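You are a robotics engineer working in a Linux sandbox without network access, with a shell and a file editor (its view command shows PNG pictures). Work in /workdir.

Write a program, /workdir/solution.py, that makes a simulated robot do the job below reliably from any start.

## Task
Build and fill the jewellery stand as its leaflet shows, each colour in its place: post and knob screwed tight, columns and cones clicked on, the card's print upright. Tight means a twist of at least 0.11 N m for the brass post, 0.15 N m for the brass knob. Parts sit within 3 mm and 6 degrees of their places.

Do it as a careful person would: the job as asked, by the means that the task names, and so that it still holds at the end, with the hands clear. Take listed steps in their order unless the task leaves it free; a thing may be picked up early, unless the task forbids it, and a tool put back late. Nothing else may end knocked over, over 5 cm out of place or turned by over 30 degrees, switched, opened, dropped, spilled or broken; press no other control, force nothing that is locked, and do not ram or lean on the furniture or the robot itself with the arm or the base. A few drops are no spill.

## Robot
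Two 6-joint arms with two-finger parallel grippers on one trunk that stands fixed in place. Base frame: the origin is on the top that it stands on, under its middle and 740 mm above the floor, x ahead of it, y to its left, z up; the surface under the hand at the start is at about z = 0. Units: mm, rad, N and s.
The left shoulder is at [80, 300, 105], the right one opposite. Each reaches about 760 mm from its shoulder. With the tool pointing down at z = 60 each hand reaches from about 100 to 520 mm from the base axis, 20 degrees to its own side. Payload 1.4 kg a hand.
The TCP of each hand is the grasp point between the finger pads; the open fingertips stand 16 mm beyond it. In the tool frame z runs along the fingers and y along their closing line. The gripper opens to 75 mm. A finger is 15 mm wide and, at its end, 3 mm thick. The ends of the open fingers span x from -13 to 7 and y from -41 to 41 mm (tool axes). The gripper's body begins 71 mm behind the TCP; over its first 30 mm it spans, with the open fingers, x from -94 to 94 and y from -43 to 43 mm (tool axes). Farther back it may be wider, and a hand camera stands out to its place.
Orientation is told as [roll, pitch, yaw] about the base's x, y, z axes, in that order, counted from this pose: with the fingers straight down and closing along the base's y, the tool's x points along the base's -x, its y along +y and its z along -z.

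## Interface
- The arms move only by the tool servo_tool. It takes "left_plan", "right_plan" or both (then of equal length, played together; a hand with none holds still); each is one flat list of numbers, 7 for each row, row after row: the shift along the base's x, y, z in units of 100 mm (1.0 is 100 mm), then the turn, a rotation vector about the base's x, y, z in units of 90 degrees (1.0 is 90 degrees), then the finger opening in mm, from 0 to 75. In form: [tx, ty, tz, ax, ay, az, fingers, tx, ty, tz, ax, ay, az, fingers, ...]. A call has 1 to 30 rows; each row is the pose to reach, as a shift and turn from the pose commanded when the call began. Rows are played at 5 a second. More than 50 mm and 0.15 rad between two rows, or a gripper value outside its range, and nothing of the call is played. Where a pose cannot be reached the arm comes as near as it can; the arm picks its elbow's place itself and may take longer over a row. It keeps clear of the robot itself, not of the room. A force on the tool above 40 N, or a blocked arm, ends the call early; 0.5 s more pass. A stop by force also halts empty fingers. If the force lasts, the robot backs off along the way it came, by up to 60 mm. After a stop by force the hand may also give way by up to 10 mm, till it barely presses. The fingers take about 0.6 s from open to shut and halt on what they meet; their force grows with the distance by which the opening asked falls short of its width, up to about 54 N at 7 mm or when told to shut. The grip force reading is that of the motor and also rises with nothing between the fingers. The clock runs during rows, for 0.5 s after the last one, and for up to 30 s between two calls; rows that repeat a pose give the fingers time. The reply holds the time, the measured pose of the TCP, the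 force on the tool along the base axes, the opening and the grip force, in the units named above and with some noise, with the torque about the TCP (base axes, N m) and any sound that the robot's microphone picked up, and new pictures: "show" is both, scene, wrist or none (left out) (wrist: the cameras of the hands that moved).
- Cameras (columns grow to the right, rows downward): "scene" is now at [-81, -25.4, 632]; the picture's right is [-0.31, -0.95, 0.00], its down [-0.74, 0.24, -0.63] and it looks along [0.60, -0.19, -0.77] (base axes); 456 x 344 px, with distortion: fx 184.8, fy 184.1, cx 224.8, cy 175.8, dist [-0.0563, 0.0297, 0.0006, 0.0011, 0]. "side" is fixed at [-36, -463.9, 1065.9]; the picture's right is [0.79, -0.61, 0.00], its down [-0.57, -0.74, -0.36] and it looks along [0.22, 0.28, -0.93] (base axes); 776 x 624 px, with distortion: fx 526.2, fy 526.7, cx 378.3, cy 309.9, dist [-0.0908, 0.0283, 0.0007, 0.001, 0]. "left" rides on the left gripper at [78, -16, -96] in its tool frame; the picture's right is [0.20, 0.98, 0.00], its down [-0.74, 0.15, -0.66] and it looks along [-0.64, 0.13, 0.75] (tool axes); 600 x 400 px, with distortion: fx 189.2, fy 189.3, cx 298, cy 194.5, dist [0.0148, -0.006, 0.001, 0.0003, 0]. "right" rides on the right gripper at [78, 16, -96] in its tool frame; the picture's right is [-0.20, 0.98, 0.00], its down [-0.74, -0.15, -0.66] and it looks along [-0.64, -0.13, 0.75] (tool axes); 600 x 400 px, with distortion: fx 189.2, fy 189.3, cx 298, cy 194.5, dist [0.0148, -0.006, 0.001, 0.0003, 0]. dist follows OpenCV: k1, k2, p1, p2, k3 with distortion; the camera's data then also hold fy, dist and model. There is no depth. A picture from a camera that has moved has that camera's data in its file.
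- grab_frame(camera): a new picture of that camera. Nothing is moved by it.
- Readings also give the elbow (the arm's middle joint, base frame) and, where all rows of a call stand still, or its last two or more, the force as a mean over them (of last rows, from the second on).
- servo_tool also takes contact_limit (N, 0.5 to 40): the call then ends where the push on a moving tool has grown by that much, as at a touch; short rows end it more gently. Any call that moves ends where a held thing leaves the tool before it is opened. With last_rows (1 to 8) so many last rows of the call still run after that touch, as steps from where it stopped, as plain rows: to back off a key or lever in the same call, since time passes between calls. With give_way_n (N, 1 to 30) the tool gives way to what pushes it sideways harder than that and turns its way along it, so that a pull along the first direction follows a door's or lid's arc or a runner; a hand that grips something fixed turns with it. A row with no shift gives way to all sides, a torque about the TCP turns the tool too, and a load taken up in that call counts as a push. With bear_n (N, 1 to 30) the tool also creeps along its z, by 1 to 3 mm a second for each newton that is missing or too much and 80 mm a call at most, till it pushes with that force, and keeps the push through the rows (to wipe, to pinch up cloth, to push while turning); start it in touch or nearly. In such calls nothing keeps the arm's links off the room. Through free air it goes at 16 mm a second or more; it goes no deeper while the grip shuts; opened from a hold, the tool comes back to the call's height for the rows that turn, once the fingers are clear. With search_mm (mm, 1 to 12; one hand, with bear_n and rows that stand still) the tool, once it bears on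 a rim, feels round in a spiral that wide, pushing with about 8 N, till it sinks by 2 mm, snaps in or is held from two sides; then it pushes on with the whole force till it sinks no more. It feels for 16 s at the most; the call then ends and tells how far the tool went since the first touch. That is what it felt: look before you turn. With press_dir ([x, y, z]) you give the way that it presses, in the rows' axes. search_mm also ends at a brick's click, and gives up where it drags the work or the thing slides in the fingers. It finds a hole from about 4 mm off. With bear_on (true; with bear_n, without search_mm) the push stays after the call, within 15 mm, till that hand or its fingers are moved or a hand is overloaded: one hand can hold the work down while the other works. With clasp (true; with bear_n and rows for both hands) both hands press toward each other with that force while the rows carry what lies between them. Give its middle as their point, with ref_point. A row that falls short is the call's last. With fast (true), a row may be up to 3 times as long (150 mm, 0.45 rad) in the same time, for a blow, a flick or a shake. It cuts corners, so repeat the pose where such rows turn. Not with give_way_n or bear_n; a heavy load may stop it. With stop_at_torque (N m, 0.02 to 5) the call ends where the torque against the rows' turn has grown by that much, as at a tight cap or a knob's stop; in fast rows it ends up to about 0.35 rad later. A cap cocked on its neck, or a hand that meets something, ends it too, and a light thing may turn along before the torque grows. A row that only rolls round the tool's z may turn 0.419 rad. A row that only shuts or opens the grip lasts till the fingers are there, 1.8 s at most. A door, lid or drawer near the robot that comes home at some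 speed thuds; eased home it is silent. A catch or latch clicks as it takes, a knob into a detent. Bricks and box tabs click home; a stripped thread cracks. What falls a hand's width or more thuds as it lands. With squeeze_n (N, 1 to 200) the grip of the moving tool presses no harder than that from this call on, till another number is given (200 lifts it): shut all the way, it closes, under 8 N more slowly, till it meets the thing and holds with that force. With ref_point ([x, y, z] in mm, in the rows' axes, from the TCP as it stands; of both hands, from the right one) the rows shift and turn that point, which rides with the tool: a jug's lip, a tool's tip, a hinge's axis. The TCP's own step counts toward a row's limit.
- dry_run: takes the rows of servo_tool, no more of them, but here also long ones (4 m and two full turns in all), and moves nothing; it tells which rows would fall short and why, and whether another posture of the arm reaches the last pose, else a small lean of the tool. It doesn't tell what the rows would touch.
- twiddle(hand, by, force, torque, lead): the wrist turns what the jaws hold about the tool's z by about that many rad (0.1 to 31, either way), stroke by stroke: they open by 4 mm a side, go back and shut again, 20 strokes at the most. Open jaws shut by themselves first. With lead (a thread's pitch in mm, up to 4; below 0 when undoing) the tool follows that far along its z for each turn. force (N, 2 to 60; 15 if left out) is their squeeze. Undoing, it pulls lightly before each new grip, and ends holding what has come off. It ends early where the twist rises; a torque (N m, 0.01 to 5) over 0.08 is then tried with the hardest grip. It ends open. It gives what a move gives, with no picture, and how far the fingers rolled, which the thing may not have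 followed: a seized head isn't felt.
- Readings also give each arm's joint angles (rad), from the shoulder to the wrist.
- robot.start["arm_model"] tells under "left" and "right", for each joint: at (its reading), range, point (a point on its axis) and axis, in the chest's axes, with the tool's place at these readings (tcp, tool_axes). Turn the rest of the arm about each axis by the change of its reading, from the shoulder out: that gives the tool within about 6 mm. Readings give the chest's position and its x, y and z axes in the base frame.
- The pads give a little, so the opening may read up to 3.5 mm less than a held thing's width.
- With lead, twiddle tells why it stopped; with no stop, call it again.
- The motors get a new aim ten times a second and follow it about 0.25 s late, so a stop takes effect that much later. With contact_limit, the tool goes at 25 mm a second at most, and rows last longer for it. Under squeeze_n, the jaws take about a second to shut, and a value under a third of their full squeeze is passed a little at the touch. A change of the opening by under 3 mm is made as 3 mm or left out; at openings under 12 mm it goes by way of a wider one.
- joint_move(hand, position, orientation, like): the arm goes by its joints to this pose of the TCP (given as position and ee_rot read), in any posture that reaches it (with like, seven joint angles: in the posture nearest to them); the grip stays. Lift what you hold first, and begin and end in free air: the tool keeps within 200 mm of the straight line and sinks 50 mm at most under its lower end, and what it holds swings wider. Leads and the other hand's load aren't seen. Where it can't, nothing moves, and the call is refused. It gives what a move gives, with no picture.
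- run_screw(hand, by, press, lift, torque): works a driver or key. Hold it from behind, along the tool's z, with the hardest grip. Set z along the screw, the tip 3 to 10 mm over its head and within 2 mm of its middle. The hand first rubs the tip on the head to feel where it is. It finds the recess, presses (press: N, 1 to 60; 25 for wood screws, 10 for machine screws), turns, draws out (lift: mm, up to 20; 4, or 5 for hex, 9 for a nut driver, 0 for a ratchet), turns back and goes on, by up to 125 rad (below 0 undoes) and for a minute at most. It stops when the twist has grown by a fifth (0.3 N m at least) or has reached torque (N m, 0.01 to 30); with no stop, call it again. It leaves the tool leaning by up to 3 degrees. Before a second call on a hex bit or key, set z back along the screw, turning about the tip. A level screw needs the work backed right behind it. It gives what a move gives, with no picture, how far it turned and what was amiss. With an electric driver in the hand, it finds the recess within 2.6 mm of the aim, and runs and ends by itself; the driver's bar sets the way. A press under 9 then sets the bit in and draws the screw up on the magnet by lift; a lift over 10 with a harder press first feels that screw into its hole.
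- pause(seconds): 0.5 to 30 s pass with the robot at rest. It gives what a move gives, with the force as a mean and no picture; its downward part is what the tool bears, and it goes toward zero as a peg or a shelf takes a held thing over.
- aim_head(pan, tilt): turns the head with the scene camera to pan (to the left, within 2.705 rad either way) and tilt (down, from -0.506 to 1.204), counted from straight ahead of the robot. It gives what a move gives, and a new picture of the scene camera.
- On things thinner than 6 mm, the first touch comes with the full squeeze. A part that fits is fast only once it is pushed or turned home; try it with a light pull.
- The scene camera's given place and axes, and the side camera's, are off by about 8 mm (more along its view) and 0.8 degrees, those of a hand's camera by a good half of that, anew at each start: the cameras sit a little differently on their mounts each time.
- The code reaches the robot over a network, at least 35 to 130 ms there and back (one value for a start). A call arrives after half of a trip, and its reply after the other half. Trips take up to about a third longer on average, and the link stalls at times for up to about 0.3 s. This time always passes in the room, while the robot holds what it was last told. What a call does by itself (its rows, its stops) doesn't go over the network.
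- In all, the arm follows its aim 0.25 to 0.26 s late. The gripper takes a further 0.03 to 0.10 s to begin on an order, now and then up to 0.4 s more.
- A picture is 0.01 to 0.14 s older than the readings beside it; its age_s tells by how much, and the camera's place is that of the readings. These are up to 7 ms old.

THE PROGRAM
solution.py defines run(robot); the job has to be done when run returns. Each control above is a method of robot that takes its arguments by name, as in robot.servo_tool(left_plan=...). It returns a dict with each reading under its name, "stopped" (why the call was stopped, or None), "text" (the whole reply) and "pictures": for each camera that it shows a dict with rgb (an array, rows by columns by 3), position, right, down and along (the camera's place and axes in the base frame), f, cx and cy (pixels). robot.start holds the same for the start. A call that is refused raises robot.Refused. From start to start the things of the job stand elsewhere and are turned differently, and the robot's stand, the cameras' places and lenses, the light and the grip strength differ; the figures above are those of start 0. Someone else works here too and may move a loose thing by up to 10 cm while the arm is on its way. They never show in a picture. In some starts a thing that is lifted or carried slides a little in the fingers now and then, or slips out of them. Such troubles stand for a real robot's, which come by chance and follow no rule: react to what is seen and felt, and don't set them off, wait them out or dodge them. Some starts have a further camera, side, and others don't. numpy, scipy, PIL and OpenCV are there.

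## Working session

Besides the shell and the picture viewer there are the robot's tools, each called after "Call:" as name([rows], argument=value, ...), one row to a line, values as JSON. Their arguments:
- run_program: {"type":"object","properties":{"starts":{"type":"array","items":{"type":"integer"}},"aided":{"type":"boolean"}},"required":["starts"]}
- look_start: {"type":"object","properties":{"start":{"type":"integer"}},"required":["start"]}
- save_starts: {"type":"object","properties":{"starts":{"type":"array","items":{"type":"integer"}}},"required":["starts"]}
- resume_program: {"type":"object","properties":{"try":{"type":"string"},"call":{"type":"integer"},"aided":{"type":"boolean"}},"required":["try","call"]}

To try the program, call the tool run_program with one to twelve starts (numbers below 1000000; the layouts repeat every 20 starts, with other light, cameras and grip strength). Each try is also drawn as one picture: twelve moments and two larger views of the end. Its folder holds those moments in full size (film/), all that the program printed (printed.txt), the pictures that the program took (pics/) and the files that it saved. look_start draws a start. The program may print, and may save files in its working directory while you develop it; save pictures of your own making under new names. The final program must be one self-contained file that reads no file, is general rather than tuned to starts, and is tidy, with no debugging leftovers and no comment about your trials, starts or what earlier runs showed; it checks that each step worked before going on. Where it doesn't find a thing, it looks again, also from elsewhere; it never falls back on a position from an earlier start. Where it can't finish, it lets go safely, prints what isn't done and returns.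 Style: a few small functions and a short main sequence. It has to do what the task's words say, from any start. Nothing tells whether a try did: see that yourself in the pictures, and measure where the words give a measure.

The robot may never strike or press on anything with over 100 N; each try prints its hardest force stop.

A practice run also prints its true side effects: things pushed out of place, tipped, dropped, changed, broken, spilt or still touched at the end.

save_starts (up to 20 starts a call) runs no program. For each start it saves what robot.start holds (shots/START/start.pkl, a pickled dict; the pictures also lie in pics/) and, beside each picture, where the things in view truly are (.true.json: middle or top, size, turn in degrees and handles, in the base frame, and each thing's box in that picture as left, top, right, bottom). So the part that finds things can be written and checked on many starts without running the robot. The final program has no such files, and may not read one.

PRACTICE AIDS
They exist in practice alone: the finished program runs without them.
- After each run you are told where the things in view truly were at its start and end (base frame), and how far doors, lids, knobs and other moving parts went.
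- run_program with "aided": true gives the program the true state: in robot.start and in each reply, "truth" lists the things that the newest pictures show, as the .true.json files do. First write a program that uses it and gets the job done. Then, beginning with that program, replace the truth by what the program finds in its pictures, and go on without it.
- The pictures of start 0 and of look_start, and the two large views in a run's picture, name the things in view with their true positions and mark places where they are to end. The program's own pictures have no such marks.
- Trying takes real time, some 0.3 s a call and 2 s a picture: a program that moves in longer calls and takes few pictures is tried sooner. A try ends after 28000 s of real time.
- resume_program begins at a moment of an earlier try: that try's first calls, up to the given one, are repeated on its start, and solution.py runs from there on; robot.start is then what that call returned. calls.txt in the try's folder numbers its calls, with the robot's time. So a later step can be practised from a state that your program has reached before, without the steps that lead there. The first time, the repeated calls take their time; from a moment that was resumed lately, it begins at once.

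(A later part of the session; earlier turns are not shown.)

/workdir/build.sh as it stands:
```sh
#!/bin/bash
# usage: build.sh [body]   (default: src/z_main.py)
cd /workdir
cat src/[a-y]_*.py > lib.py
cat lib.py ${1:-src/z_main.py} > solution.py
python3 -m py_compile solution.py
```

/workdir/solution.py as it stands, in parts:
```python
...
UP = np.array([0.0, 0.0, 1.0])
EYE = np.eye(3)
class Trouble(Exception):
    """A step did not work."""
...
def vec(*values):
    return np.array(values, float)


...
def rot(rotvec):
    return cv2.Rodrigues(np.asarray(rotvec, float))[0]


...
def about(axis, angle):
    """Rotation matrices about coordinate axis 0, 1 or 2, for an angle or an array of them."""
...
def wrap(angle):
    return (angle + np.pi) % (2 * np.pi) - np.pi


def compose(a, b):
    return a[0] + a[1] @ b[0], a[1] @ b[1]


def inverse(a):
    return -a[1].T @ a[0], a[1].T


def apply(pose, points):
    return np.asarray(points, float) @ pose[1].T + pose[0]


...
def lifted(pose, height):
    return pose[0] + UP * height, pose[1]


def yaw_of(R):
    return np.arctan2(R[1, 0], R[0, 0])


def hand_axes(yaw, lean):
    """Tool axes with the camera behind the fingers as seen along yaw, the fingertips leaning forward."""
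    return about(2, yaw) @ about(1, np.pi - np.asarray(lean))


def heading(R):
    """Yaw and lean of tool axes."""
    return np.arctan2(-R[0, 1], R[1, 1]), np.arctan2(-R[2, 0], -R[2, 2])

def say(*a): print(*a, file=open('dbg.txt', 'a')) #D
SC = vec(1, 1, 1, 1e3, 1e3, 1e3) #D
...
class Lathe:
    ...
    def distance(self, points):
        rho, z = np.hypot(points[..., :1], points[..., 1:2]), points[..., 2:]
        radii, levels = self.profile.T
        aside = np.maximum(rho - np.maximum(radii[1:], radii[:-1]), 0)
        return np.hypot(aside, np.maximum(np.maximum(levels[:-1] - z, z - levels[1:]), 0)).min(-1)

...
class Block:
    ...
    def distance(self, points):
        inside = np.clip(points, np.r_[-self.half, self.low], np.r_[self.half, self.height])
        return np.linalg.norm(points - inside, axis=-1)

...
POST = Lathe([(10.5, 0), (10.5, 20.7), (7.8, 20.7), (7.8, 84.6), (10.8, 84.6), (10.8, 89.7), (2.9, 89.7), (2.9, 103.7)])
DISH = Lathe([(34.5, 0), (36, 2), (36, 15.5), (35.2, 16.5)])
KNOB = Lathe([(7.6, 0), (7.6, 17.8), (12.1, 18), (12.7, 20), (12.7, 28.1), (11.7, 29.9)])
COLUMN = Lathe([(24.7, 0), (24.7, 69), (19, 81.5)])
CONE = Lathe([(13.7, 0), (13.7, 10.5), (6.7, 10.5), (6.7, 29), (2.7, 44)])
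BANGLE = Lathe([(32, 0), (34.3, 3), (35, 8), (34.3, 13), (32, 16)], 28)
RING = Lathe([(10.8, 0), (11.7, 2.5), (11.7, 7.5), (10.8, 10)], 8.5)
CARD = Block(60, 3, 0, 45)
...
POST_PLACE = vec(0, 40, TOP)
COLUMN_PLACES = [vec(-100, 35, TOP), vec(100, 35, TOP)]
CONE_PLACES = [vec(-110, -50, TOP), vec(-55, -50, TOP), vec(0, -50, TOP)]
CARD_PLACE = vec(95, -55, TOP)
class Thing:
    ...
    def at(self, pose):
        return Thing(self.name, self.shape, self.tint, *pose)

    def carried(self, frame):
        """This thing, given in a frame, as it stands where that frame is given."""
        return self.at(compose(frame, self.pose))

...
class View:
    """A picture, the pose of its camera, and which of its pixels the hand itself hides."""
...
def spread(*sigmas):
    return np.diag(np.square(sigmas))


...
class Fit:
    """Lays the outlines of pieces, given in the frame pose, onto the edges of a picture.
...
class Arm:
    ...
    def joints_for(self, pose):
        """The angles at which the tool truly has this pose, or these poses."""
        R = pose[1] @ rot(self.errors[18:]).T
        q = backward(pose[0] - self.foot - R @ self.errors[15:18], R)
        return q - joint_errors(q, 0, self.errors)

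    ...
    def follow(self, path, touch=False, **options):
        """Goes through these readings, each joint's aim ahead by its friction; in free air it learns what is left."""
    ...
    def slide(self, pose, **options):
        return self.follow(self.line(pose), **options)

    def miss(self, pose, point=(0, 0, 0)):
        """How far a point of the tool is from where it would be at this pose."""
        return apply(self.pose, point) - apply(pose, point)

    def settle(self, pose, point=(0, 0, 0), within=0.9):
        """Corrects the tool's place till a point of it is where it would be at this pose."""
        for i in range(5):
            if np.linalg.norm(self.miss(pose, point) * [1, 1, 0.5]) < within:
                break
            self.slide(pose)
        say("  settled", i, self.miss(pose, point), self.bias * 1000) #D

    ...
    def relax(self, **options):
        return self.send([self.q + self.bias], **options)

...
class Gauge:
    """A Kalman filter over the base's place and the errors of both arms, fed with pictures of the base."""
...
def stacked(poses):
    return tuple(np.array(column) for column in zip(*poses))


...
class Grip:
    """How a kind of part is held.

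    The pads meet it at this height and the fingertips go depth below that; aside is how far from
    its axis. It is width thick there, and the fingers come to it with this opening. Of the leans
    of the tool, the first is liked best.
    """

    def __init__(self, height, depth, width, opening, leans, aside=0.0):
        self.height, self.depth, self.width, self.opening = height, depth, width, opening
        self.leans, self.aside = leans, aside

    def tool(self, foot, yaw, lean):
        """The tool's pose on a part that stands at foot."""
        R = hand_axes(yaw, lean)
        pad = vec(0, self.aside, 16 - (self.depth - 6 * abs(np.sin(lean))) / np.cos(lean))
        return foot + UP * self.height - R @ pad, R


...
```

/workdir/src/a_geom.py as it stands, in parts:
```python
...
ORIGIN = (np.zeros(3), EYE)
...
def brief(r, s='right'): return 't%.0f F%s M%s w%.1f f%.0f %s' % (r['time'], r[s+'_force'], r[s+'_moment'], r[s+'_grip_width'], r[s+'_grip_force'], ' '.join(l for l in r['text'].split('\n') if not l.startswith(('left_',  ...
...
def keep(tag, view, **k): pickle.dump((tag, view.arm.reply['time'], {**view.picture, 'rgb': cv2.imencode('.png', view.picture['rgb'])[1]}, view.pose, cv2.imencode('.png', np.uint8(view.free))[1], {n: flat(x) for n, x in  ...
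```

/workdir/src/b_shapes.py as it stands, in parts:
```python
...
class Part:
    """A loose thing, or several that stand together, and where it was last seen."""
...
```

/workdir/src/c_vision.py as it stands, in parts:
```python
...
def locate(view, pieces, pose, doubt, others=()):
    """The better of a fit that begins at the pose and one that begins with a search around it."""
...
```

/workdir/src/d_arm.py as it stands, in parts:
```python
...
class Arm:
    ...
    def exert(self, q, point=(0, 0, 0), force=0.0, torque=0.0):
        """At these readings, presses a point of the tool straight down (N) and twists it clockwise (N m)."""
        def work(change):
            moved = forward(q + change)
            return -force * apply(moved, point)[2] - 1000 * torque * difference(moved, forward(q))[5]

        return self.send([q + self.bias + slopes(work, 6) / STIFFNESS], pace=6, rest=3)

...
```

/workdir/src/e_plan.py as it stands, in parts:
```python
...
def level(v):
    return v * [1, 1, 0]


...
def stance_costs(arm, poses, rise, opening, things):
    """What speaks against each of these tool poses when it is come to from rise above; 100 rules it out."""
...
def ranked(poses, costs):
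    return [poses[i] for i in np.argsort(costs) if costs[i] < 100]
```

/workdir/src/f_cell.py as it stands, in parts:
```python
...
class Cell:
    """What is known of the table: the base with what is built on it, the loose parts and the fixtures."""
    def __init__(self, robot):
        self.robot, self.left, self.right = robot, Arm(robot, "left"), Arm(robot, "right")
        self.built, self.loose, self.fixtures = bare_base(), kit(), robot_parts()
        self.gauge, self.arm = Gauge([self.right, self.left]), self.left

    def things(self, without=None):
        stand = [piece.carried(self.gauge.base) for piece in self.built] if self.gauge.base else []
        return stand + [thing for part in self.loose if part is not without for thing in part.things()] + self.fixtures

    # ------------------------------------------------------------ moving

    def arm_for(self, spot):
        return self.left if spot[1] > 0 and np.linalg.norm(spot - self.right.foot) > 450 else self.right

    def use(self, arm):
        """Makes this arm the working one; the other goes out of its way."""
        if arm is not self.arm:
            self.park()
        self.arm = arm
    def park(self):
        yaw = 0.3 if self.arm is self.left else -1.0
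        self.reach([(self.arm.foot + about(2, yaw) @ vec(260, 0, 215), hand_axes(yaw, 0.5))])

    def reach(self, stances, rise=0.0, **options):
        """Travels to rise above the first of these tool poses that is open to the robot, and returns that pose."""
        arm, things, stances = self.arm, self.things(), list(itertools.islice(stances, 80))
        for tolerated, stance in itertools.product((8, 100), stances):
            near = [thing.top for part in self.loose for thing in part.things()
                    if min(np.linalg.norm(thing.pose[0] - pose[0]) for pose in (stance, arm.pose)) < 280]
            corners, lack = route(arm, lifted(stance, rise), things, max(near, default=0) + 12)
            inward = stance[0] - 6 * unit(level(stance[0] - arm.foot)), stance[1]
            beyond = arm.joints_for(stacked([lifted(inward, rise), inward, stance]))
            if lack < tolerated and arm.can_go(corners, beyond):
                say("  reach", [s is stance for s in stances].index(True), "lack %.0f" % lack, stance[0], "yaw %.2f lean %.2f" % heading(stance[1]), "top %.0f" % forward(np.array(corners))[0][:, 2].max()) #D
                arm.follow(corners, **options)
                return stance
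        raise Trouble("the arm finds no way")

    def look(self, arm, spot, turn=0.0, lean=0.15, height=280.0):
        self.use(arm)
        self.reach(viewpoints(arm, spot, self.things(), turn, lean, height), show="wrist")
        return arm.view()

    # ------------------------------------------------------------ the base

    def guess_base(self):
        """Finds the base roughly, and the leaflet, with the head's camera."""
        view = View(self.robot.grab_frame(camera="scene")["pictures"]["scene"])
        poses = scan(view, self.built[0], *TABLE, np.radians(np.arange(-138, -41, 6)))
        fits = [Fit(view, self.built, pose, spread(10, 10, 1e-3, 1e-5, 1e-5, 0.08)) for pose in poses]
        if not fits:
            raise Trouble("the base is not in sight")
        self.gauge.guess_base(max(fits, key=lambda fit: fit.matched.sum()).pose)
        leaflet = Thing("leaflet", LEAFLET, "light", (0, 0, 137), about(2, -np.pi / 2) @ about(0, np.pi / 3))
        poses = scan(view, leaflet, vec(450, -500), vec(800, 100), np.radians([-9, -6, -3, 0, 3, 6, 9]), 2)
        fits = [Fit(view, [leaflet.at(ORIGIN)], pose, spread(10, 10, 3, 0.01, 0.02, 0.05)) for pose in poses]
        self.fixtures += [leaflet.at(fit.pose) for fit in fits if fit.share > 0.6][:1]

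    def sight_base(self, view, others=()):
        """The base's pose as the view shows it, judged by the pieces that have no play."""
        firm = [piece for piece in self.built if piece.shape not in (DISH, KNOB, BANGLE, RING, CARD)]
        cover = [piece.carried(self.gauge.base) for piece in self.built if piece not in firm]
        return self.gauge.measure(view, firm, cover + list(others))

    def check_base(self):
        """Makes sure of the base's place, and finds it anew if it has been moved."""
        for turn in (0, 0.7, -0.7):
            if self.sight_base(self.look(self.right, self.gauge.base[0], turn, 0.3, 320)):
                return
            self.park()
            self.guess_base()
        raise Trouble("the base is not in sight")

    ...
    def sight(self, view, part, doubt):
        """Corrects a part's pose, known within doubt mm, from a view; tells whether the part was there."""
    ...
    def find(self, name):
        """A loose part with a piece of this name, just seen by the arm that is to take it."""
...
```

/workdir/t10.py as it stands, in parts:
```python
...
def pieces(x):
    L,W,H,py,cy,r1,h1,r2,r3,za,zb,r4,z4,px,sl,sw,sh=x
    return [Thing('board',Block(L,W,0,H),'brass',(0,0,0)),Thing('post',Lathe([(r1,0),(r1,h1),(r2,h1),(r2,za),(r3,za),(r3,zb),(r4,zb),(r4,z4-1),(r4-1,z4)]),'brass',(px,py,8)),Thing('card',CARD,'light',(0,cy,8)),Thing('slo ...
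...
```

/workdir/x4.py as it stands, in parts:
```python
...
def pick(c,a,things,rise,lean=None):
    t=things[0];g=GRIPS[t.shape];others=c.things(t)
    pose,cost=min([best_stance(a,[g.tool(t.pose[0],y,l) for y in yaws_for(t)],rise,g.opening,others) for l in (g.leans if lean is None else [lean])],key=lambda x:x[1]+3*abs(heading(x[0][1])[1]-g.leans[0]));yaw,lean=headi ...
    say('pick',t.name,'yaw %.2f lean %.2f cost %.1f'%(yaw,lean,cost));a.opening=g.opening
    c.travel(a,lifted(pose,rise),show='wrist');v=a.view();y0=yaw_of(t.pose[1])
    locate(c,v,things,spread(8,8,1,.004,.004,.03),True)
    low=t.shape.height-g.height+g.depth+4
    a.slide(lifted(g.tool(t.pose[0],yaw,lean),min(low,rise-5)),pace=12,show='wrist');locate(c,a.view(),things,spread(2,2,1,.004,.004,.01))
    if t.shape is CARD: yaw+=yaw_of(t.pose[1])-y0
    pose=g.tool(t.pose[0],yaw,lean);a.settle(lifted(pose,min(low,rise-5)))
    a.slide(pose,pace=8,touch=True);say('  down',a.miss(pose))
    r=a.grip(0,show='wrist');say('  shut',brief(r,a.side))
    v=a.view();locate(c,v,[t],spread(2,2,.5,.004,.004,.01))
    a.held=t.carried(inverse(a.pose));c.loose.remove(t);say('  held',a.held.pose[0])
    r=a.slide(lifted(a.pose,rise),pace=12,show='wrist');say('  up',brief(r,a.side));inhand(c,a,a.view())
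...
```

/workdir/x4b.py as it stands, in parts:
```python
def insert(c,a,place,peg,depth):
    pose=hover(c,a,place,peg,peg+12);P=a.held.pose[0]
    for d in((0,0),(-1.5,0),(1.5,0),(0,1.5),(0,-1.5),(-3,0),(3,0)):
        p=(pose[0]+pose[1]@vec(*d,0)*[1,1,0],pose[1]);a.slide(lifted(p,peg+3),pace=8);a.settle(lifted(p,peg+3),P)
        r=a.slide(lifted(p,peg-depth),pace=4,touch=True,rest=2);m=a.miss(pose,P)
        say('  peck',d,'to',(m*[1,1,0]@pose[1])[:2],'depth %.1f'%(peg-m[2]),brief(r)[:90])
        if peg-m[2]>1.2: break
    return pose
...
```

View /workdir/start0/pics/000_side.png

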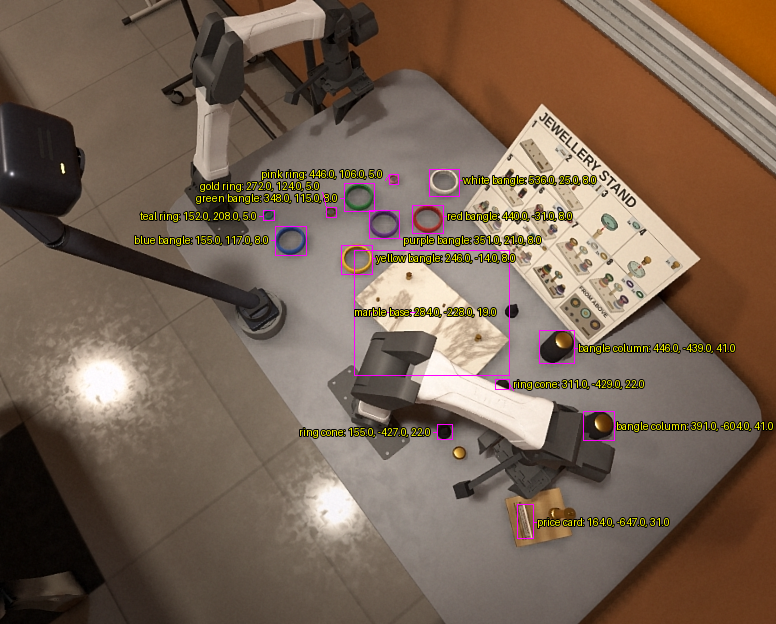

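```bash
cd /workdir; cat > src/g_hand.py <<'EOF'


# ---------------------------------------------------------------- taking and letting go

class Grip:
    """How a kind of part is held.

    The pads meet it at this height, where it is width thick, and the fingertips go depth below that.
    The fingers come to it with this opening, and best with this lean.
    """

    def __init__(self, height, depth, width, opening, lean):
        self.height, self.depth, self.width, self.opening, self.lean = height, depth, width, opening, lean

    def tool(self, foot, yaw, lean):
        """The tool's pose on a part that stands at foot."""
        R = hand_axes(yaw, lean)
        pad = UP * (16 - (self.depth - 6 * abs(np.sin(lean))) / np.cos(lean))
        return foot + UP * self.height - R @ pad, R


GRIPS = {POST: Grip(87, 14, 21.6, 50, 0.1), DISH: Grip(10, 8, 72, 75, 0.2), KNOB: Grip(24, 13, 25.4, 45, 0.2),
         COLUMN: Grip(50, 16, 49.4, 75, 0.2), BANGLE: Grip(8, 6.5, 70, 75, 0.1), CONE: Grip(22, 8.5, 13.4, 40, 0.1),
         RING: Grip(5, 3.8, 23.4, 42, 0.1), CARD: Grip(36, 10, 3, 24, 0)}
LEANS = np.arange(-6, 8) * 0.1


def yaws_for(thing):
    return yaw_of(thing.pose[1]) + vec(0, np.pi) if thing.shape is CARD else np.radians(np.arange(0, 360, 15))


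def rise_over(thing):
    """How far the hand has to be above its grip on a thing for the fingertips to be level with the top."""
    grip = GRIPS[thing.shape]
    return thing.shape.height - grip.height + grip.depth


def costs_on(cell, arm, thing, poses, rise):
    """The stance costs of tool poses on a thing; the thing and what it rests on are no obstacles."""
    obstacles = [other for other in cell.things() if other.distance(thing.pose[0]) > 5]
    return stance_costs(arm, poses, rise, GRIPS[thing.shape].opening, obstacles)


def grips_on(cell, arm, thing, rise):
    """All tool poses that grip a standing thing, and their costs by lean and yaw."""
    grip = GRIPS[thing.shape]
    poses = [grip.tool(thing.pose[0], yaw, lean) for lean in LEANS for yaw in yaws_for(thing)]
    costs = costs_on(cell, arm, thing, poses, rise).reshape(len(LEANS), -1)
    return poses, costs + 3 * np.abs(LEANS - grip.lean)[:, None]


def tool_for(held, seat, yaw):
    """The tool pose, heading about along yaw, that stands the held part upright on a seat."""
    axis = held.pose[1][:, 2]
    R = hand_axes(yaw, np.arctan2(-axis[0], -axis[2]))
    R = rot(np.cross(R @ axis, seat[1][:, 2])) @ R
    if held.shape is CARD:
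        R = about(2, wrap(2 * (yaw_of(seat[1]) - yaw_of(R @ held.pose[1]))) / 2) @ R
    return seat[0] - R @ held.pose[0], R


def ways_to_stand(cell, seat, rise):
    """The tool poses that stand the held part on a seat, the best first."""
    thing = cell.arm.held.at(seat)
    poses = [tool_for(cell.arm.held, seat, yaw) for yaw in yaws_for(thing)]
    return ranked(poses, costs_on(cell, cell.arm, thing, poses, rise))


def sight_held(cell, view):
    """Finds how the part sits in the hand, and whether it has slid."""
    arm = view.arm
    tool = compose(view.pose, inverse(arm.mount))
    axes = np.kron(np.eye(2), tool[1])
    near, far = (axes @ spread(1.5 * k, 0.5, 1.5 * k, 0.012, 0.03 * k, 0.012) @ axes.T for k in (1, 3))
    fit, wide = Fit(view, [arm.gripped], tool, near, cell.things()), locate(view, [arm.gripped], tool, far, cell.things())
    slid = wide.matched[0] > 1.15 * fit.matched[0] + 3
    keep("held", view, pieces=[arm.gripped], pose=tool, doubt=near, others=cell.things()) #D
    say("  held", fit.matched, fit.open, axes.T @ fit.change * SC, "SLID" * int(slid), wide.matched, axes.T @ wide.change * SC, "w", arm.width) #D
    arm.held = arm.gripped.carried(compose(inverse(tool), (wide if slid else fit).pose))
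    if slid:
        arm.gripped = arm.held


def close_in(cell, part, piece, stance):
    """Goes by sight from above a piece down to the grip on it. Returns the piece as it stands."""
    arm, grip, (yaw, lean) = cell.arm, GRIPS[piece.shape], heading(stance[1])
    above = rise_over(piece) + 4
    for doubt in (6, 2):
        if not cell.sight(arm.view(), part, doubt):
            raise Trouble(f"the {piece.name} is not where it was")
        thing = piece.carried(part.pose)
        if piece.shape is CARD:
            yaw += wrap(2 * (yaw_of(thing.pose[1]) - yaw)) / 2
        stance = grip.tool(thing.pose[0], yaw, lean)
        arm.slide(lifted(stance, above), pace=10, show="wrist" if doubt > 2 else "none")
    arm.settle(lifted(stance, above), within=float(np.clip((grip.opening - grip.width) / 6, 0.6, 1.2)))
    arm.slide(stance, pace=6, touch=True)
    say("  down", arm.miss(stance) @ stance[1], brief(arm.reply, arm.side)) #D
    if arm.miss(stance)[2] > 4:
        raise Trouble(f"the fingers do not get down beside the {piece.name}")
    return thing


def pick(cell, step):
    """Takes up the part for a step, if possible with a grip that also suits its place."""
    part = cell.find(step.piece.name)
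    arm, piece = cell.arm, part.piece(step.piece.name)
    thing, grip = piece.carried(part.pose), GRIPS[piece.shape]
    rise = max(rise_over(thing) + 10, step.rise * (part is cell.part_at(step.piece)))
    poses, costs = grips_on(cell, arm, thing, rise)
    if arm is cell.right:
        later = grips_on(cell, arm, step.piece.carried(cell.gauge.base), step.rise)[1]
        costs += np.minimum(later.min(1, keepdims=True), 30)
    say("pick", piece.name, arm.side, thing.pose[0], "cost %.1f" % costs.min(), "t%.0f" % arm.reply["time"]) #D
    arm.opening = grip.opening
    thing = close_in(cell, part, piece, cell.reach(ranked(poses, costs.ravel()), rise, show="wrist"))
    position = apply(inverse(arm.pose), thing.pose[0]) * [1, 0, 1]
    taken = piece.at((position, hand_axes(0, heading(arm.pose[1])[1]).T))
    arm.grip(0, squeeze_n=200)
    say("  shut", brief(arm.reply, arm.side)) #D
    if not max(grip.width - 4.5, 0.8) < arm.width < grip.width + 2:
        arm.grip(grip.opening)
        raise Trouble(f"the fingers have not got the {piece.name}")
    arm.held = arm.gripped = taken
    cell.take(part, piece)
    cell.withdraw(show="wrist")
    sight_held(cell, arm.view())


def let_go(cell):
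    """Opens the hand on a part that stands, and lifts it clear."""
    arm = cell.arm
    arm.relax()
    part = cell.give_back(arm)
    arm.grip(GRIPS[part.pieces[0].shape].opening)
    cell.withdraw(show="wrist")


def set_aside(cell):
    """Stands the held part on a free spot of the table that is handy for the right arm."""
    arm, things = cell.arm, cell.things()
    spots = np.array(list(itertools.product(np.arange(140, 460, 15), np.arange(-600, 120, 15), [0.0])))
    gaps = np.min([thing.distance(spots + UP * 5) for thing in things], 0) - arm.held.shape.radius
    strain = sum(np.abs(np.linalg.norm(spots - each.foot, axis=1) - 290) ** 2 for each in {arm, cell.right}) / 100
    costs = strain + 4 * np.maximum(45 - gaps, 0) + np.linalg.norm(spots - arm.pose[0], axis=1) / 10 + 1e4 * (gaps < 12)
    seats = [(spot, about(2, np.arctan2(*(spot - arm.foot)[1::-1]))) for spot in spots[np.argsort(costs)[:12]]]
    say("aside", arm.held.name, arm.side, seats[0][0], "gap %.0f" % gaps[np.argmin(costs)]) #D
    stance = cell.reach((pose for seat in seats for pose in ways_to_stand(cell, seat, 25)[:3]), 25, show="wrist")
    sight_held(cell, arm.view())
    stance = tool_for(arm.held, (level(apply(stance, arm.held.pose[0])), stance[1] @ arm.held.pose[1]), 0)[0:0] or stance
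    for depth in (2, 5, 8, 11):
        arm.slide(lifted(stance, -depth), pace=4, touch=True, rest=2)
        say("  lower", depth, arm.miss(lifted(stance, -depth)), brief(arm.reply, arm.side)) #D
        if arm.miss(lifted(stance, -depth))[2] > 2:
            break
    let_go(cell)
EOF
python3 - <<'EOF'
import re
p='/workdir/src/g_hand.py';s=open(p).read()
s=s.replace('''    stance = tool_for(arm.held, (level(apply(stance, arm.held.pose[0])), stance[1] @ arm.held.pose[1]), 0)[0:0] or stance
''','''    yaw = heading(stance[1])[0]
    stance = tool_for(arm.held, (level(apply(stance, arm.held.pose[0])), about(2, yaw)), yaw)
''')
open(p,'w').write(s)
EOF
cat > src/h_steps.py <<'EOF'


# ---------------------------------------------------------------- the leaflet's steps

THREAD, CLICK = "thread", "click"
# Where to try next, forward and to the left, when a part does not go onto its peg.
NUDGES = [(0, 0), (-1.5, 0), (1.5, 0), (0, 1.5), (0, -1.5), (0, 0), (-3, 0), (3, 0), (-1.5, 2), (1.5, -2), (1.5, 2), (-1.5, -2)]


class Step:
    """A part, its place on the base, the height of what it goes over there, and what makes it fast."""

    def __init__(self, name, place, peg, fastening=None):
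        self.piece = next(part.piece(name) for part in kit() if part.piece(name)).at((place, EYE))
        self.peg, self.rise, self.fastening = peg, peg + 12, fastening


def leaflet_steps():
    steps = [Step("post", POST_PLACE, 10.4, THREAD), Step("dish", POST_PLACE + UP * 89.7, 14),
             Step("knob", POST_PLACE + UP * 92.7, 11, THREAD)]
    steps += [Step("column", place, 19.5, CLICK) for place in COLUMN_PLACES]
    for height, colours in ((0, ("red", "blue")), (16, ("yellow", "white")), (32, ("green", "purple"))):
        steps += [Step(colour + " bangle", place + UP * height, 81.5 - height) for colour, place in zip(colours, COLUMN_PLACES)]
    steps += [Step("cone", place, 7.9, CLICK) for place in CONE_PLACES]
    steps += [Step(colour + " ring", place + UP * 10.5, 33.5) for colour, place in zip(("gold", "pink", "teal"), CONE_PLACES)]
    return steps + [Step("card", CARD_PLACE, 11.4)]


def fetch(cell, step):
    """Gets the part into the right hand, by way of the table if its first grip does not suit its place.

    Returns the tool poses that put it there.
    """
    for _ in range(3):
        pick(cell, step)
        stances = cell.arm is cell.right and ways_to_stand(cell, compose(cell.gauge.base, step.piece.pose), step.rise)
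        if stances:
            return stances
        set_aside(cell)
    raise Trouble(f"no grip on the {step.piece.name} suits its place")


def aim(cell, step, stance):
    """Corrects the tool pose that has the held part on its place, from the newest picture of both."""
    arm = cell.right
    view = arm.view()
    base = cell.sight_base(view, [arm.held.carried(arm.pose)])
    if not base:
        raise Trouble("the base is not where it was")
    sight_held(cell, view)
    return tool_for(arm.held, compose(base, step.piece.pose), heading(stance[1])[0])


def engage(cell, step, stance):
    """Brings the held part onto its peg, feeling for it if need be. Returns the corrected pose for its place."""
    arm, shallowest = cell.right, np.inf
    stance = aim(cell, step, stance)
    for nudge in NUDGES:
        arm.slide(lifted(stance, step.peg + 4), pace=8, show="wrist")
        stance = aim(cell, step, stance)
        foot, tried = arm.held.pose[0], (stance[0] + about(2, heading(stance[1])[0]) @ vec(*nudge, 0), stance[1])
        arm.settle(lifted(tried, step.peg + 3), foot)
        arm.slide(lifted(tried, step.peg - 6), pace=4, touch=True, rest=2)
        depth = step.peg - arm.miss(stance, foot)[2]
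        say("  peck", nudge, "at", arm.miss(stance, foot) @ about(2, heading(stance[1])[0]), "depth %.1f" % depth, brief(arm.reply)) #D
        if depth > min(3.5, shallowest + 2.5):
            return stance
        shallowest = min(shallowest, depth)
    raise Trouble(f"the {step.piece.name} does not go on")


def lower(cell, step, stance):
    """Lowers the engaged part till it rests; a bangle has play, and is centred first."""
    arm, rest = cell.right, 5 if step.fastening else 0
    if step.piece.shape is BANGLE:
        arm.slide(lifted(stance, 5), pace=8, touch=True, show="wrist")
        stance = aim(cell, step, stance)
        arm.settle(lifted(stance, 4), arm.held.pose[0])
    arm.slide(lifted(stance, rest - 1.5), pace=4, touch=True, rest=2)
    say("  lowered", arm.miss(stance, arm.held.pose[0]), brief(arm.reply)) #D
    if arm.miss(stance, arm.held.pose[0])[2] > rest + 3.5:
        raise Trouble(f"the {step.piece.name} does not go down")


def click_on(arm, stance, clicks):
    """Presses the held part down, harder and harder, till the arm has heard more clicks or it withstands a light pull."""
    foot = arm.held.pose[0]
    for force in (15, 21, 27, 33):
        if arm.clicks == clicks:
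            arm.exert(arm.joints_for(stance), foot, force)
            say("  press", force, arm.miss(stance, foot), brief(arm.reply)) #D
    if arm.clicks == clicks:
        arm.exert(arm.joints_for(stance), foot, -10)
        say("  pull", arm.miss(stance, foot), brief(arm.reply)) #D
        if arm.miss(stance, foot)[2] > 3:
            raise Trouble(f"the {arm.held.name} does not click on")


def put(cell, step):
    """Fetches the part and leaves it on its place, or on its thread."""
    stances = fetch(cell, step)
    say("put", step.piece.name, "t%.0f" % cell.right.reply["time"]) #D
    stance = cell.reach(stances, step.rise, show="wrist")
    clicks = cell.right.clicks
    stance = engage(cell, step, stance)
    lower(cell, step, stance)
    if step.fastening == CLICK:
        click_on(cell.right, stance, clicks)
    let_go(cell)


def sight_placed(cell, step, view):
    """The fit of a part about its place in a view, or None if it is not to be seen there."""
    base = cell.sight_base(view, [step.piece.carried(cell.gauge.base)])
    if not base:
        return None
    sideways, upward = (2, 0.4) if step.piece.shape in (BANGLE, RING) else (0.5, 3)
    doubt = spread(sideways, sideways, upward, 0.01, 0.01, 0.02)
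    fit = locate(view, [step.piece.at(ORIGIN)], compose(base, step.piece.pose), doubt, [t.carried(base) for t in cell.built])
    say("  placed", step.piece.name, fit.matched, fit.open, np.kron(np.eye(2), base[1]).T @ fit.change * SC) #D
    keep("placed", view, pieces=[step.piece.at(ORIGIN)], pose=compose(base, step.piece.pose), doubt=doubt, others=[t.carried(base) for t in cell.built]) #D
    return fit if fit.share > 0.4 and fit.matched[0] > 12 else None


def in_place(cell, step, raised=0.0):
    """Whether the part stands on its place, or no more than raised above it. It looks from elsewhere before it says no."""
    spot = apply(cell.gauge.base, step.piece.pose[0])
    for turn in (None, 0.6, -0.6):
        view = cell.right.view() if turn is None else cell.look(cell.right, spot, turn, 0.3, spot[2] + 170)
        fit = sight_placed(cell, step, view)
        if fit and np.hypot(*fit.change[:2]) < 2.4 and fit.change[2] < raised + 2.2:
            return True
    return False


def widest_stroke(cell, thing):
    """The lean and the yaws, in clockwise order, of the widest turn that the hand can make round a thing."""
    arm, foot, strokes = cell.right, thing.pose[0], []
    yaws = np.arctan2(*(foot - arm.foot)[1::-1]) + np.arange(1.65, -1.66, -0.1)
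    for lean in (0, 0.1, 0.2, 0.3):
        costs = costs_on(cell, arm, thing, [GRIPS[thing.shape].tool(foot, yaw, lean) for yaw in yaws], 0)
        barred = np.r_[-1, np.flatnonzero(costs >= 100), len(yaws)]
        widest = np.argmax(np.diff(barred))
        strokes.append((lean, yaws[barred[widest] + 1:barred[widest + 1]]))
    return max(strokes, key=lambda stroke: len(stroke[1]))


def withstands_twist(arm):
    """Twists the gripped part on, well beyond the twist asked for plus the wrist's friction; tells whether it is tight."""
    arm.relax()
    arm.grip(0, squeeze_n=200)
    for _ in range(8):
        twist = arm.exert(arm.q, torque=0.5)[arm.side + "_moment"][2]
        say("  twist", (arm.aim - arm.q) * 1e3, "yaw %.3f" % heading(arm.pose[1])[0], brief(arm.reply)) #D
        if not 0.2 < abs(twist) < 0.38:
            break
    return abs(twist) > 0.3


def tighten(cell, step):
    """Screws down the part that stands on its thread, stroke by stroke, till it is tight."""
    arm, grip = cell.right, GRIPS[step.piece.shape]
    thing = step.piece.carried(lifted(cell.gauge.base, 5))
    lean, yaws = widest_stroke(cell, thing)
    say("tighten", step.piece.name, lean, len(yaws), "t%.0f" % arm.reply["time"]) #D
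    if len(yaws) < 8:
        raise Trouble(f"there is no room to turn the {thing.name}")

    def stroke(foot):
        return arm.joints_for(stacked([grip.tool(foot, yaw, lean) for yaw in yaws]))

    foot, rise, arm.opening = thing.pose[0], rise_over(thing) + 6, grip.opening
    poses, costs = grips_on(cell, arm, thing, rise)
    arm.slide(cell.reach(ranked(poses, costs.ravel()), rise), pace=10)
    for _ in range(900 // len(yaws)):
        arm.follow(stroke(foot)[np.argmin(np.abs(stroke(foot) - arm.q).sum(1))::-1], show="wrist")
        fit = sight_placed(cell, step, arm.view())
        foot = fit.pose[0] if fit else foot
        arm.settle(grip.tool(foot, yaws[0], lean), within=1.2)
        arm.grip(0, squeeze_n=28)
        if abs(arm.width - grip.width) > 4.5:
            arm.grip(grip.opening)
            raise Trouble(f"the fingers have not got the {thing.name}")
        stopped = arm.follow(stroke(foot - UP * 1.5)[1:], touch=True, stop_at_torque=0.15)["stopped"]
        say("  stroke", arm.miss(grip.tool(foot, heading(arm.pose[1])[0], lean)), "%.2f" % (yaws[0] - heading(arm.pose[1])[0]), brief(arm.reply)) #D
        tight = (stopped or not fit or fit.change[2] < 1.2) and withstands_twist(arm)
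        arm.relax()
        arm.grip(grip.opening)
        if tight:
            return cell.withdraw(show="wrist")
    raise Trouble(f"the {thing.name} does not get tight")


def assemble(cell, step):
    """Does one step of the leaflet, or what an earlier attempt has left of it."""
    loose = step.peg - 2.2 if step.fastening == THREAD else 0
    if not (cell.part_at(step.piece) and in_place(cell, step, loose)):
        put(cell, step)
        if not in_place(cell, step, loose):
            raise Trouble(f"the {step.piece.name} is not on its place")
    if step.fastening == THREAD:
        tighten(cell, step)
        if not in_place(cell, step):
            raise Trouble(f"the {step.piece.name} is not screwed right down")
    cell.loose.remove(cell.part_at(step.piece))
    cell.built.append(step.piece)
EOF
cat > src/z_main.py <<'EOF'


# ---------------------------------------------------------------- the job

def recover(cell):
    """After trouble, gets the hand empty and clear and makes sure of the base."""
    arm = cell.arm
    arm.relax()
    if arm.held and arm.width < 0.8:
        say("DROPPED", arm.held.name, arm.pose[0]) #D
        cell.give_back(arm, dropped=True)
    if not arm.held and arm.opening == 0:
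        arm.grip(min(arm.width + 20, 75))
    cell.withdraw()
    if arm is cell.right and cell.gauge.base:
        cell.check_base()
    if arm.held:
        set_aside(cell)


def persist(cell, action, *arguments, attempts=7):
    """Does an action, and again after trouble."""
    for attempt in range(attempts):
        try:
            if attempt:
                recover(cell)
            return action(cell, *arguments)
        except (Trouble, cell.robot.Refused) as trouble:
            say("TROUBLE", repr(trouble)[:300], "t%.0f" % cell.arm.reply["time"]) #D
            reason = str(trouble)
    raise Trouble(reason)


def finish(cell):
    """Leaves the hands empty and clear of the work."""
    if cell.arm.held or cell.arm.opening == 0:
        recover(cell)
    cell.withdraw()
    cell.park()


def run(robot):
    cell, steps = Cell(robot), leaflet_steps()
    try:
        persist(cell, Cell.survey, attempts=3)
        while steps:
            persist(cell, assemble, steps[0])
            steps.pop(0)
    except Trouble as trouble:
        print(f"Stopped: {trouble}. Not done: {', '.join(step.piece.name for step in steps)}.")
    with contextlib.suppress(Trouble):
        persist(cell, finish, attempts=3)
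    say("END", len(steps), "t%.0f" % cell.arm.reply["time"], "cpu %.0f" % __import__("time").process_time()) #D
EOF
python3 - <<'EOF'
p='/workdir/src/f_cell.py';s=open(p).read()
s=s.replace('''        self.gauge, self.arm = Gauge([self.right, self.left]), self.left
''','''        self.gauge, self.arm = Gauge([self.right, self.left]), self.left
        self.hover = 0.0    # the height from which the working hand has come down
''')
s=s.replace('''    # ------------------------------------------------------------ moving
''','''    def part_at(self, piece):
        """The loose part that was last seen about the place of this piece of the stand, if any."""
        spot = apply(self.gauge.base, piece.pose[0])
        return next((part for part in self.loose if part.piece(piece.name) and part.pose
                     and np.linalg.norm(level(part.pose[0] - spot)) < 15), None)

    def take(self, part, piece):
        part.pieces.remove(piece)
        if not part.pieces:
            self.loose.remove(part)

    def give_back(self, arm, dropped=False):
        """Counts the part that an arm held as loose again: where it stands, or about where it has fallen."""
        position, R = arm.held.carried(arm.pose).pose
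        part = Part(arm.held.at(ORIGIN), pose=(level(position) if dropped else position, about(2, yaw_of(R))))
        part.dropped, arm.held = dropped, None
        self.loose.insert(0, part)
        return part

    # ------------------------------------------------------------ moving
''')
s=s.replace('''        arm, things, stances = self.arm, self.things(), list(itertools.islice(stances, 80))
''','''        arm, things, stances, self.hover = self.arm, self.things(), list(itertools.islice(stances, 80)), 0.0
''')
s=s.replace('''                arm.follow(corners, **options)
                return stance
        raise Trouble("the arm finds no way")
''','''                arm.follow(corners, **options)
                self.hover = stance[0][2] + rise
                return stance
        raise Trouble("the arm finds no way")

    def withdraw(self, **options):
        """Lifts the hand straight back to the height from which it came down."""
        pose = self.arm.pose
        self.arm.slide(lifted(pose, max(self.hover - pose[0][2], 0)), pace=10, **options)
''')
s=s.replace('''        """Finds the base roughly, and the leaflet, with the head's camera."""
        view = View(self.robot.grab_frame(camera="scene")["pictures"]["scene"])
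        poses''','''        """Finds the base roughly with the head's camera, and returns that view."""
        view = View(self.robot.grab_frame(camera="scene")["pictures"]["scene"])
        poses''')
s=s.replace('''        self.gauge.guess_base(max(fits, key=lambda fit: fit.matched.sum()).pose)
        leaflet''','''        self.gauge.guess_base(max(fits, key=lambda fit: fit.matched.sum()).pose)
        return view

    def find_leaflet(self, view):
        leaflet''')
s=s.replace('''        self.guess_base()
        unseen''','''        self.find_leaflet(self.guess_base())
        unseen''')
open(p,'w').write(s)
EOF
./build.sh && python3 -c "import solution; print([s.piece.name for s in solution.leaflet_steps()])"; wc -l solution.py
```

```text
['post', 'dish', 'knob', 'column', 'column', 'red bangle', 'blue bangle', 'yellow bangle', 'white bangle', 'green bangle', 'purple bangle', 'cone', 'cone', 'cone', 'gold ring', 'pink ring', 'teal ring', 'card']
1565 solution.py
```

```bash
cd /workdir; cat src/z_main.py > x7.py; cat >> x7.py <<'EOF'
import os, traceback
_all, _run = leaflet_steps, run
def leaflet_steps():
    n = int(os.getcwd().split('start')[1]); s = _all()
    return [s[:3], s[3:7], s[11:12] + s[14:15] + s[17:], s[17:] + s[11:14] + s[15:16]][n % 4]
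def run(robot):
    try: _run(robot)
    except Exception: say(traceback.format_exc()[-900:])
EOF
./build.sh x7.py; python3 -m pyflakes solution.py 2>&1 | head
```

```text
python3.13: No module named pyflakes
```

Call:
run_program(starts=[0,1,2,3], aided=true)

```text
start 0: the program ran to its end; ended at 1068 s after 701 calls; force stops 0; side effects: none; picture: runs/014_start0/film.png
truly, at the start (base frame, mm): marble base middle [284.0, -228.0, 19.0], turned -83.0 degrees; red bangle middle [440.0, -31.0, 8.0], turned -179.0 degrees; yellow bangle middle [246.0, -14.0, 8.0], turned 174.0 degrees; green bangle middle [348.0, 115.0, 8.0], turned -167.0 degrees; blue bangle middle [155.0, 117.0, 8.0], turned 171.0 degrees; white bangle middle [536.0, 25.0, 8.0], turned 177.0 degrees; purple bangle middle [351.0, 21.0, 8.0], turned 177.0 degrees; gold ring middle [272.0, 124.0, 5.0], turned 162.0 degrees; pink ring middle [446.0, 106.0, 5.0], turned 150.0 degrees; teal ring middle [152.0, 208.0, 5.0], turned -168.0 degrees; trinket dish middle [305.0, -525.0, 8.0], turned -170.0 degrees; price card middle [164.0, -647.0, 31.0], turned -117.0 degrees; bangle column middle [446.0, -439.0, 41.0], turned -54.0 degrees; bangle column middle [391.0, -604.0, 41.0], turned -88.0 degrees; ring cone middle [155.0, -427.0, 22.0], turned -103.0 degrees; ring cone middle [311.0, -429.0, 22.0], turned -114.0 degrees
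truly, at the end (base frame, mm): marble base middle [285.0, -228.0, 19.0], turned -83.0 degrees; red bangle middle [440.0, -31.0, 8.0], turned -179.0 degrees; yellow bangle middle [246.0, -14.0, 8.0], turned 174.0 degrees; green bangle middle [348.0, 115.0, 8.0], turned -167.0 degrees; blue bangle middle [155.0, 117.0, 8.0], turned 171.0 degrees; white bangle middle [536.0, 25.0, 8.0], turned 177.0 degrees; purple bangle middle [351.0, 21.0, 8.0], turned 177.0 degrees; gold ring middle [272.0, 124.0, 5.0], turned 162.0 degrees; pink ring middle [446.0, 106.0, 5.0], turned 150.0 degrees; teal ring middle [152.0, 208.0, 5.0], turned -168.0 degrees; trinket dish middle [254.0, -218.0, 26.0], turned -70.0 degrees; price card middle [165.0, -648.0, 31.0], turned -118.0 degrees; bangle column middle [446.0, -439.0, 41.0], turned -54.0 degrees; bangle column middle [391.0, -604.0, 41.0], turned -88.0 degrees; ring cone middle [155.0, -427.0, 22.0], turned -103.0 degrees; ring cone middle [311.0, -429.0, 22.0], turned -114.0 degrees
Stopped: the dish is not to be found. Not done: dish, knob.

start 1: the program ran to its end; ended at 387 s after 239 calls; force stops 0; side effects: none; picture: runs/014_start1/film.png
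truly, at the start (base frame, mm): marble base middle [306.0, -234.0, 19.0], turned -99.0 degrees; red bangle middle [435.0, 6.0, 8.0], turned 177.0 degrees; yellow bangle middle [249.0, 8.0, 8.0], turned -176.0 degrees; green bangle middle [351.0, 113.0, 8.0], turned -170.0 degrees; blue bangle middle [251.0, 119.0, 8.0], turned 172.0 degrees; white bangle middle [454.0, 155.0, 8.0], turned -179.0 degrees; purple bangle middle [345.0, 7.0, 8.0], turned -179.0 degrees; gold ring middle [270.0, 233.0, 5.0], turned 166.0 degrees; pink ring middle [491.0, 81.0, 5.0], turned -177.0 degrees; teal ring middle [127.0, 72.0, 5.0], turned -167.0 degrees; trinket dish middle [352.0, -512.0, 8.0], turned -158.0 degrees; price card middle [364.0, -662.0, 31.0], turned -85.0 degrees; bangle column middle [447.0, -445.0, 41.0], turned -105.0 degrees; bangle column middle [473.0, -536.0, 41.0], turned -85.0 degrees; ring cone middle [166.0, -424.0, 22.0], turned -104.0 degrees; ring cone middle [297.0, -431.0, 22.0], turned -101.0 degrees
truly, at the end (base frame, mm): marble base middle [306.0, -234.0, 19.0], turned -99.0 degrees; red bangle middle [357.0, -139.0, 26.0], turned 102.0 degrees; yellow bangle middle [249.0, 8.0, 8.0], turned -176.0 degrees; green bangle middle [351.0, 113.0, 8.0], turned -170.0 degrees; blue bangle middle [323.0, -340.0, 26.0], turned 56.0 degrees; white bangle middle [454.0, 155.0, 8.0], turned -179.0 degrees; purple bangle middle [345.0, 7.0, 8.0], turned -179.0 degrees; gold ring middle [270.0, 233.0, 5.0], turned 166.0 degrees; pink ring middle [491.0, 81.0, 5.0], turned -177.0 degrees; teal ring middle [127.0, 72.0, 5.0], turned -167.0 degrees; trinket dish middle [352.0, -512.0, 8.0], turned -158.0 degrees; price card middle [364.0, -662.0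, 31.0], turned -85.0 degrees; bangle column middle [356.0, -141.0, 59.0], turned -30.0 degrees; bangle column middle [324.0, -339.0, 59.0], turned -70.0 degrees; ring cone middle [166.0, -424.0, 22.0], turned -104.0 degrees; ring cone middle [297.0, -431.0, 22.0], turned -101.0 degrees

start 2: the program ran to its end; ended at 290 s after 179 calls; force stops 0; side effects: none; picture: runs/014_start2/film.png
truly, at the start (base frame, mm): marble base middle [328.0, -236.0, 19.0], turned -73.0 degrees; red bangle middle [496.0, 6.0, 8.0], turned 174.0 degrees; yellow bangle middle [207.0, 5.0, 8.0], turned -163.0 degrees; green bangle middle [359.0, 114.0, 8.0], turned -180.0 degrees; blue bangle middle [212.0, 112.0, 8.0], turned 175.0 degrees; white bangle middle [463.0, 116.0, 8.0], turned -159.0 degrees; purple bangle middle [318.0, 5.0, 8.0], turned -166.0 degrees; gold ring middle [297.0, 196.0, 5.0], turned -169.0 degrees; pink ring middle [390.0, 234.0, 5.0], turned -171.0 degrees; teal ring middle [210.0, 230.0, 5.0], turned 180.0 degrees; trinket dish middle [349.0, -510.0, 8.0], turned -162.0 degrees; price card middle [182.0, -661.0, 31.0], turned -53.0 degrees; bangle column middle [438.0, -447.0, 41.0], turned -86.0 degrees; bangle column middle [446.0, -546.0, 41.0], turned -116.0 degrees; ring cone middle [218.0, -448.0, 22.0], turned -101.0 degrees; ring cone middle [305.0, -435.0, 22.0], turned -90.0 degrees
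truly, at the end (base frame, mm): marble base middle [328.0, -236.0, 19.0], turned -73.0 degrees; red bangle middle [496.0, 6.0, 8.0], turned 174.0 degrees; yellow bangle middle [207.0, 5.0, 8.0], turned -163.0 degrees; green bangle middle [359.0, 114.0, 8.0], turned -180.0 degrees; blue bangle middle [212.0, 112.0, 8.0], turned 175.0 degrees; white bangle middle [463.0, 116.0, 8.0], turned -159.0 degrees; purple bangle middle [318.0, 5.0, 8.0], turned -166.0 degrees; gold ring middle [249.0, -145.0, 35.0], turned 147.0 degrees; pink ring middle [390.0, 234.0, 5.0], turned -171.0 degrees; teal ring middle [210.0, 230.0, 5.0], turned 180.0 degrees; trinket dish middle [349.0, -510.0, 8.0], turned -162.0 degrees; price card middle [302.0, -343.0, 41.0], turned -73.0 degrees; bangle column middle [438.0, -447.0, 41.0], turned -86.0 degrees; bangle column middle [446.0, -546.0, 41.0], turned -116.0 degrees; ring cone middle [248.0, -146.0, 40.0], turned -11.0 degrees; ring cone middle [305.0, -435.0, 22.0], turned -90.0 degrees
Stopped: the arm finds no way. Not done: card.

start 3: the program ran to its end; ended at 381 s after 242 calls; force stops 0; side effects: none; picture: runs/014_start3/film.png
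truly, at the start (base frame, mm): marble base middle [329.0, -227.0, 19.0], turned -88.0 degrees; red bangle middle [444.0, 10.0, 8.0], turned 178.0 degrees; yellow bangle middle [166.0, -68.0, 8.0], turned 145.0 degrees; green bangle middle [356.0, 108.0, 8.0], turned -172.0 degrees; blue bangle middle [130.0, 104.0, 8.0], turned 153.0 degrees; white bangle middle [561.0, 68.0, 8.0], turned -172.0 degrees; purple bangle middle [325.0, 5.0, 8.0], turned 150.0 degrees; gold ring middle [315.0, 181.0, 5.0], turned -161.0 degrees; pink ring middle [353.0, 226.0, 5.0], turned -177.0 degrees; teal ring middle [232.0, 75.0, 5.0], turned 175.0 degrees; trinket dish middle [363.0, -514.0, 8.0], turned -180.0 degrees; price card middle [342.0, -629.0, 31.0], turned -107.0 degrees; bangle column middle [456.0, -467.0, 41.0], turned -92.0 degrees; bangle column middle [534.0, -518.0, 41.0], turned -55.0 degrees; ring cone middle [202.0, -375.0, 22.0], turned -76.0 degrees; ring cone middle [321.0, -412.0, 22.0], turned -93.0 degrees
truly, at the end (base frame, mm): marble base middle [329.0, -227.0, 19.0], turned -88.0 degrees; red bangle middle [444.0, 10.0, 8.0], turned 178.0 degrees; yellow bangle middle [166.0, -68.0, 8.0], turned 145.0 degrees; green bangle middle [356.0, 108.0, 8.0], turned -172.0 degrees; blue bangle middle [130.0, 104.0, 8.0], turned 153.0 degrees; white bangle middle [561.0, 68.0, 8.0], turned -172.0 degrees; purple bangle middle [325.0, 5.0, 8.0], turned 150.0 degrees; gold ring middle [315.0, 181.0, 5.0], turned -161.0 degrees; pink ring middle [353.0, 226.0, 5.0], turned -177.0 degrees; teal ring middle [232.0, 75.0, 5.0], turned 175.0 degrees; trinket dish middle [363.0, -514.0, 8.0], turned -180.0 degrees; price card middle [277.0, -323.0, 41.0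], turned -88.0 degrees; bangle column middle [456.0, -467.0, 41.0], turned -92.0 degrees; bangle column middle [534.0, -518.0, 41.0], turned -55.0 degrees; ring cone middle [202.0, -375.0, 22.0], turned -76.0 degrees; ring cone middle [321.0, -412.0, 22.0], turned -93.0 degrees
Stopped: the card is not on its place. Not done: card, cone, cone, cone, pink ring.
```

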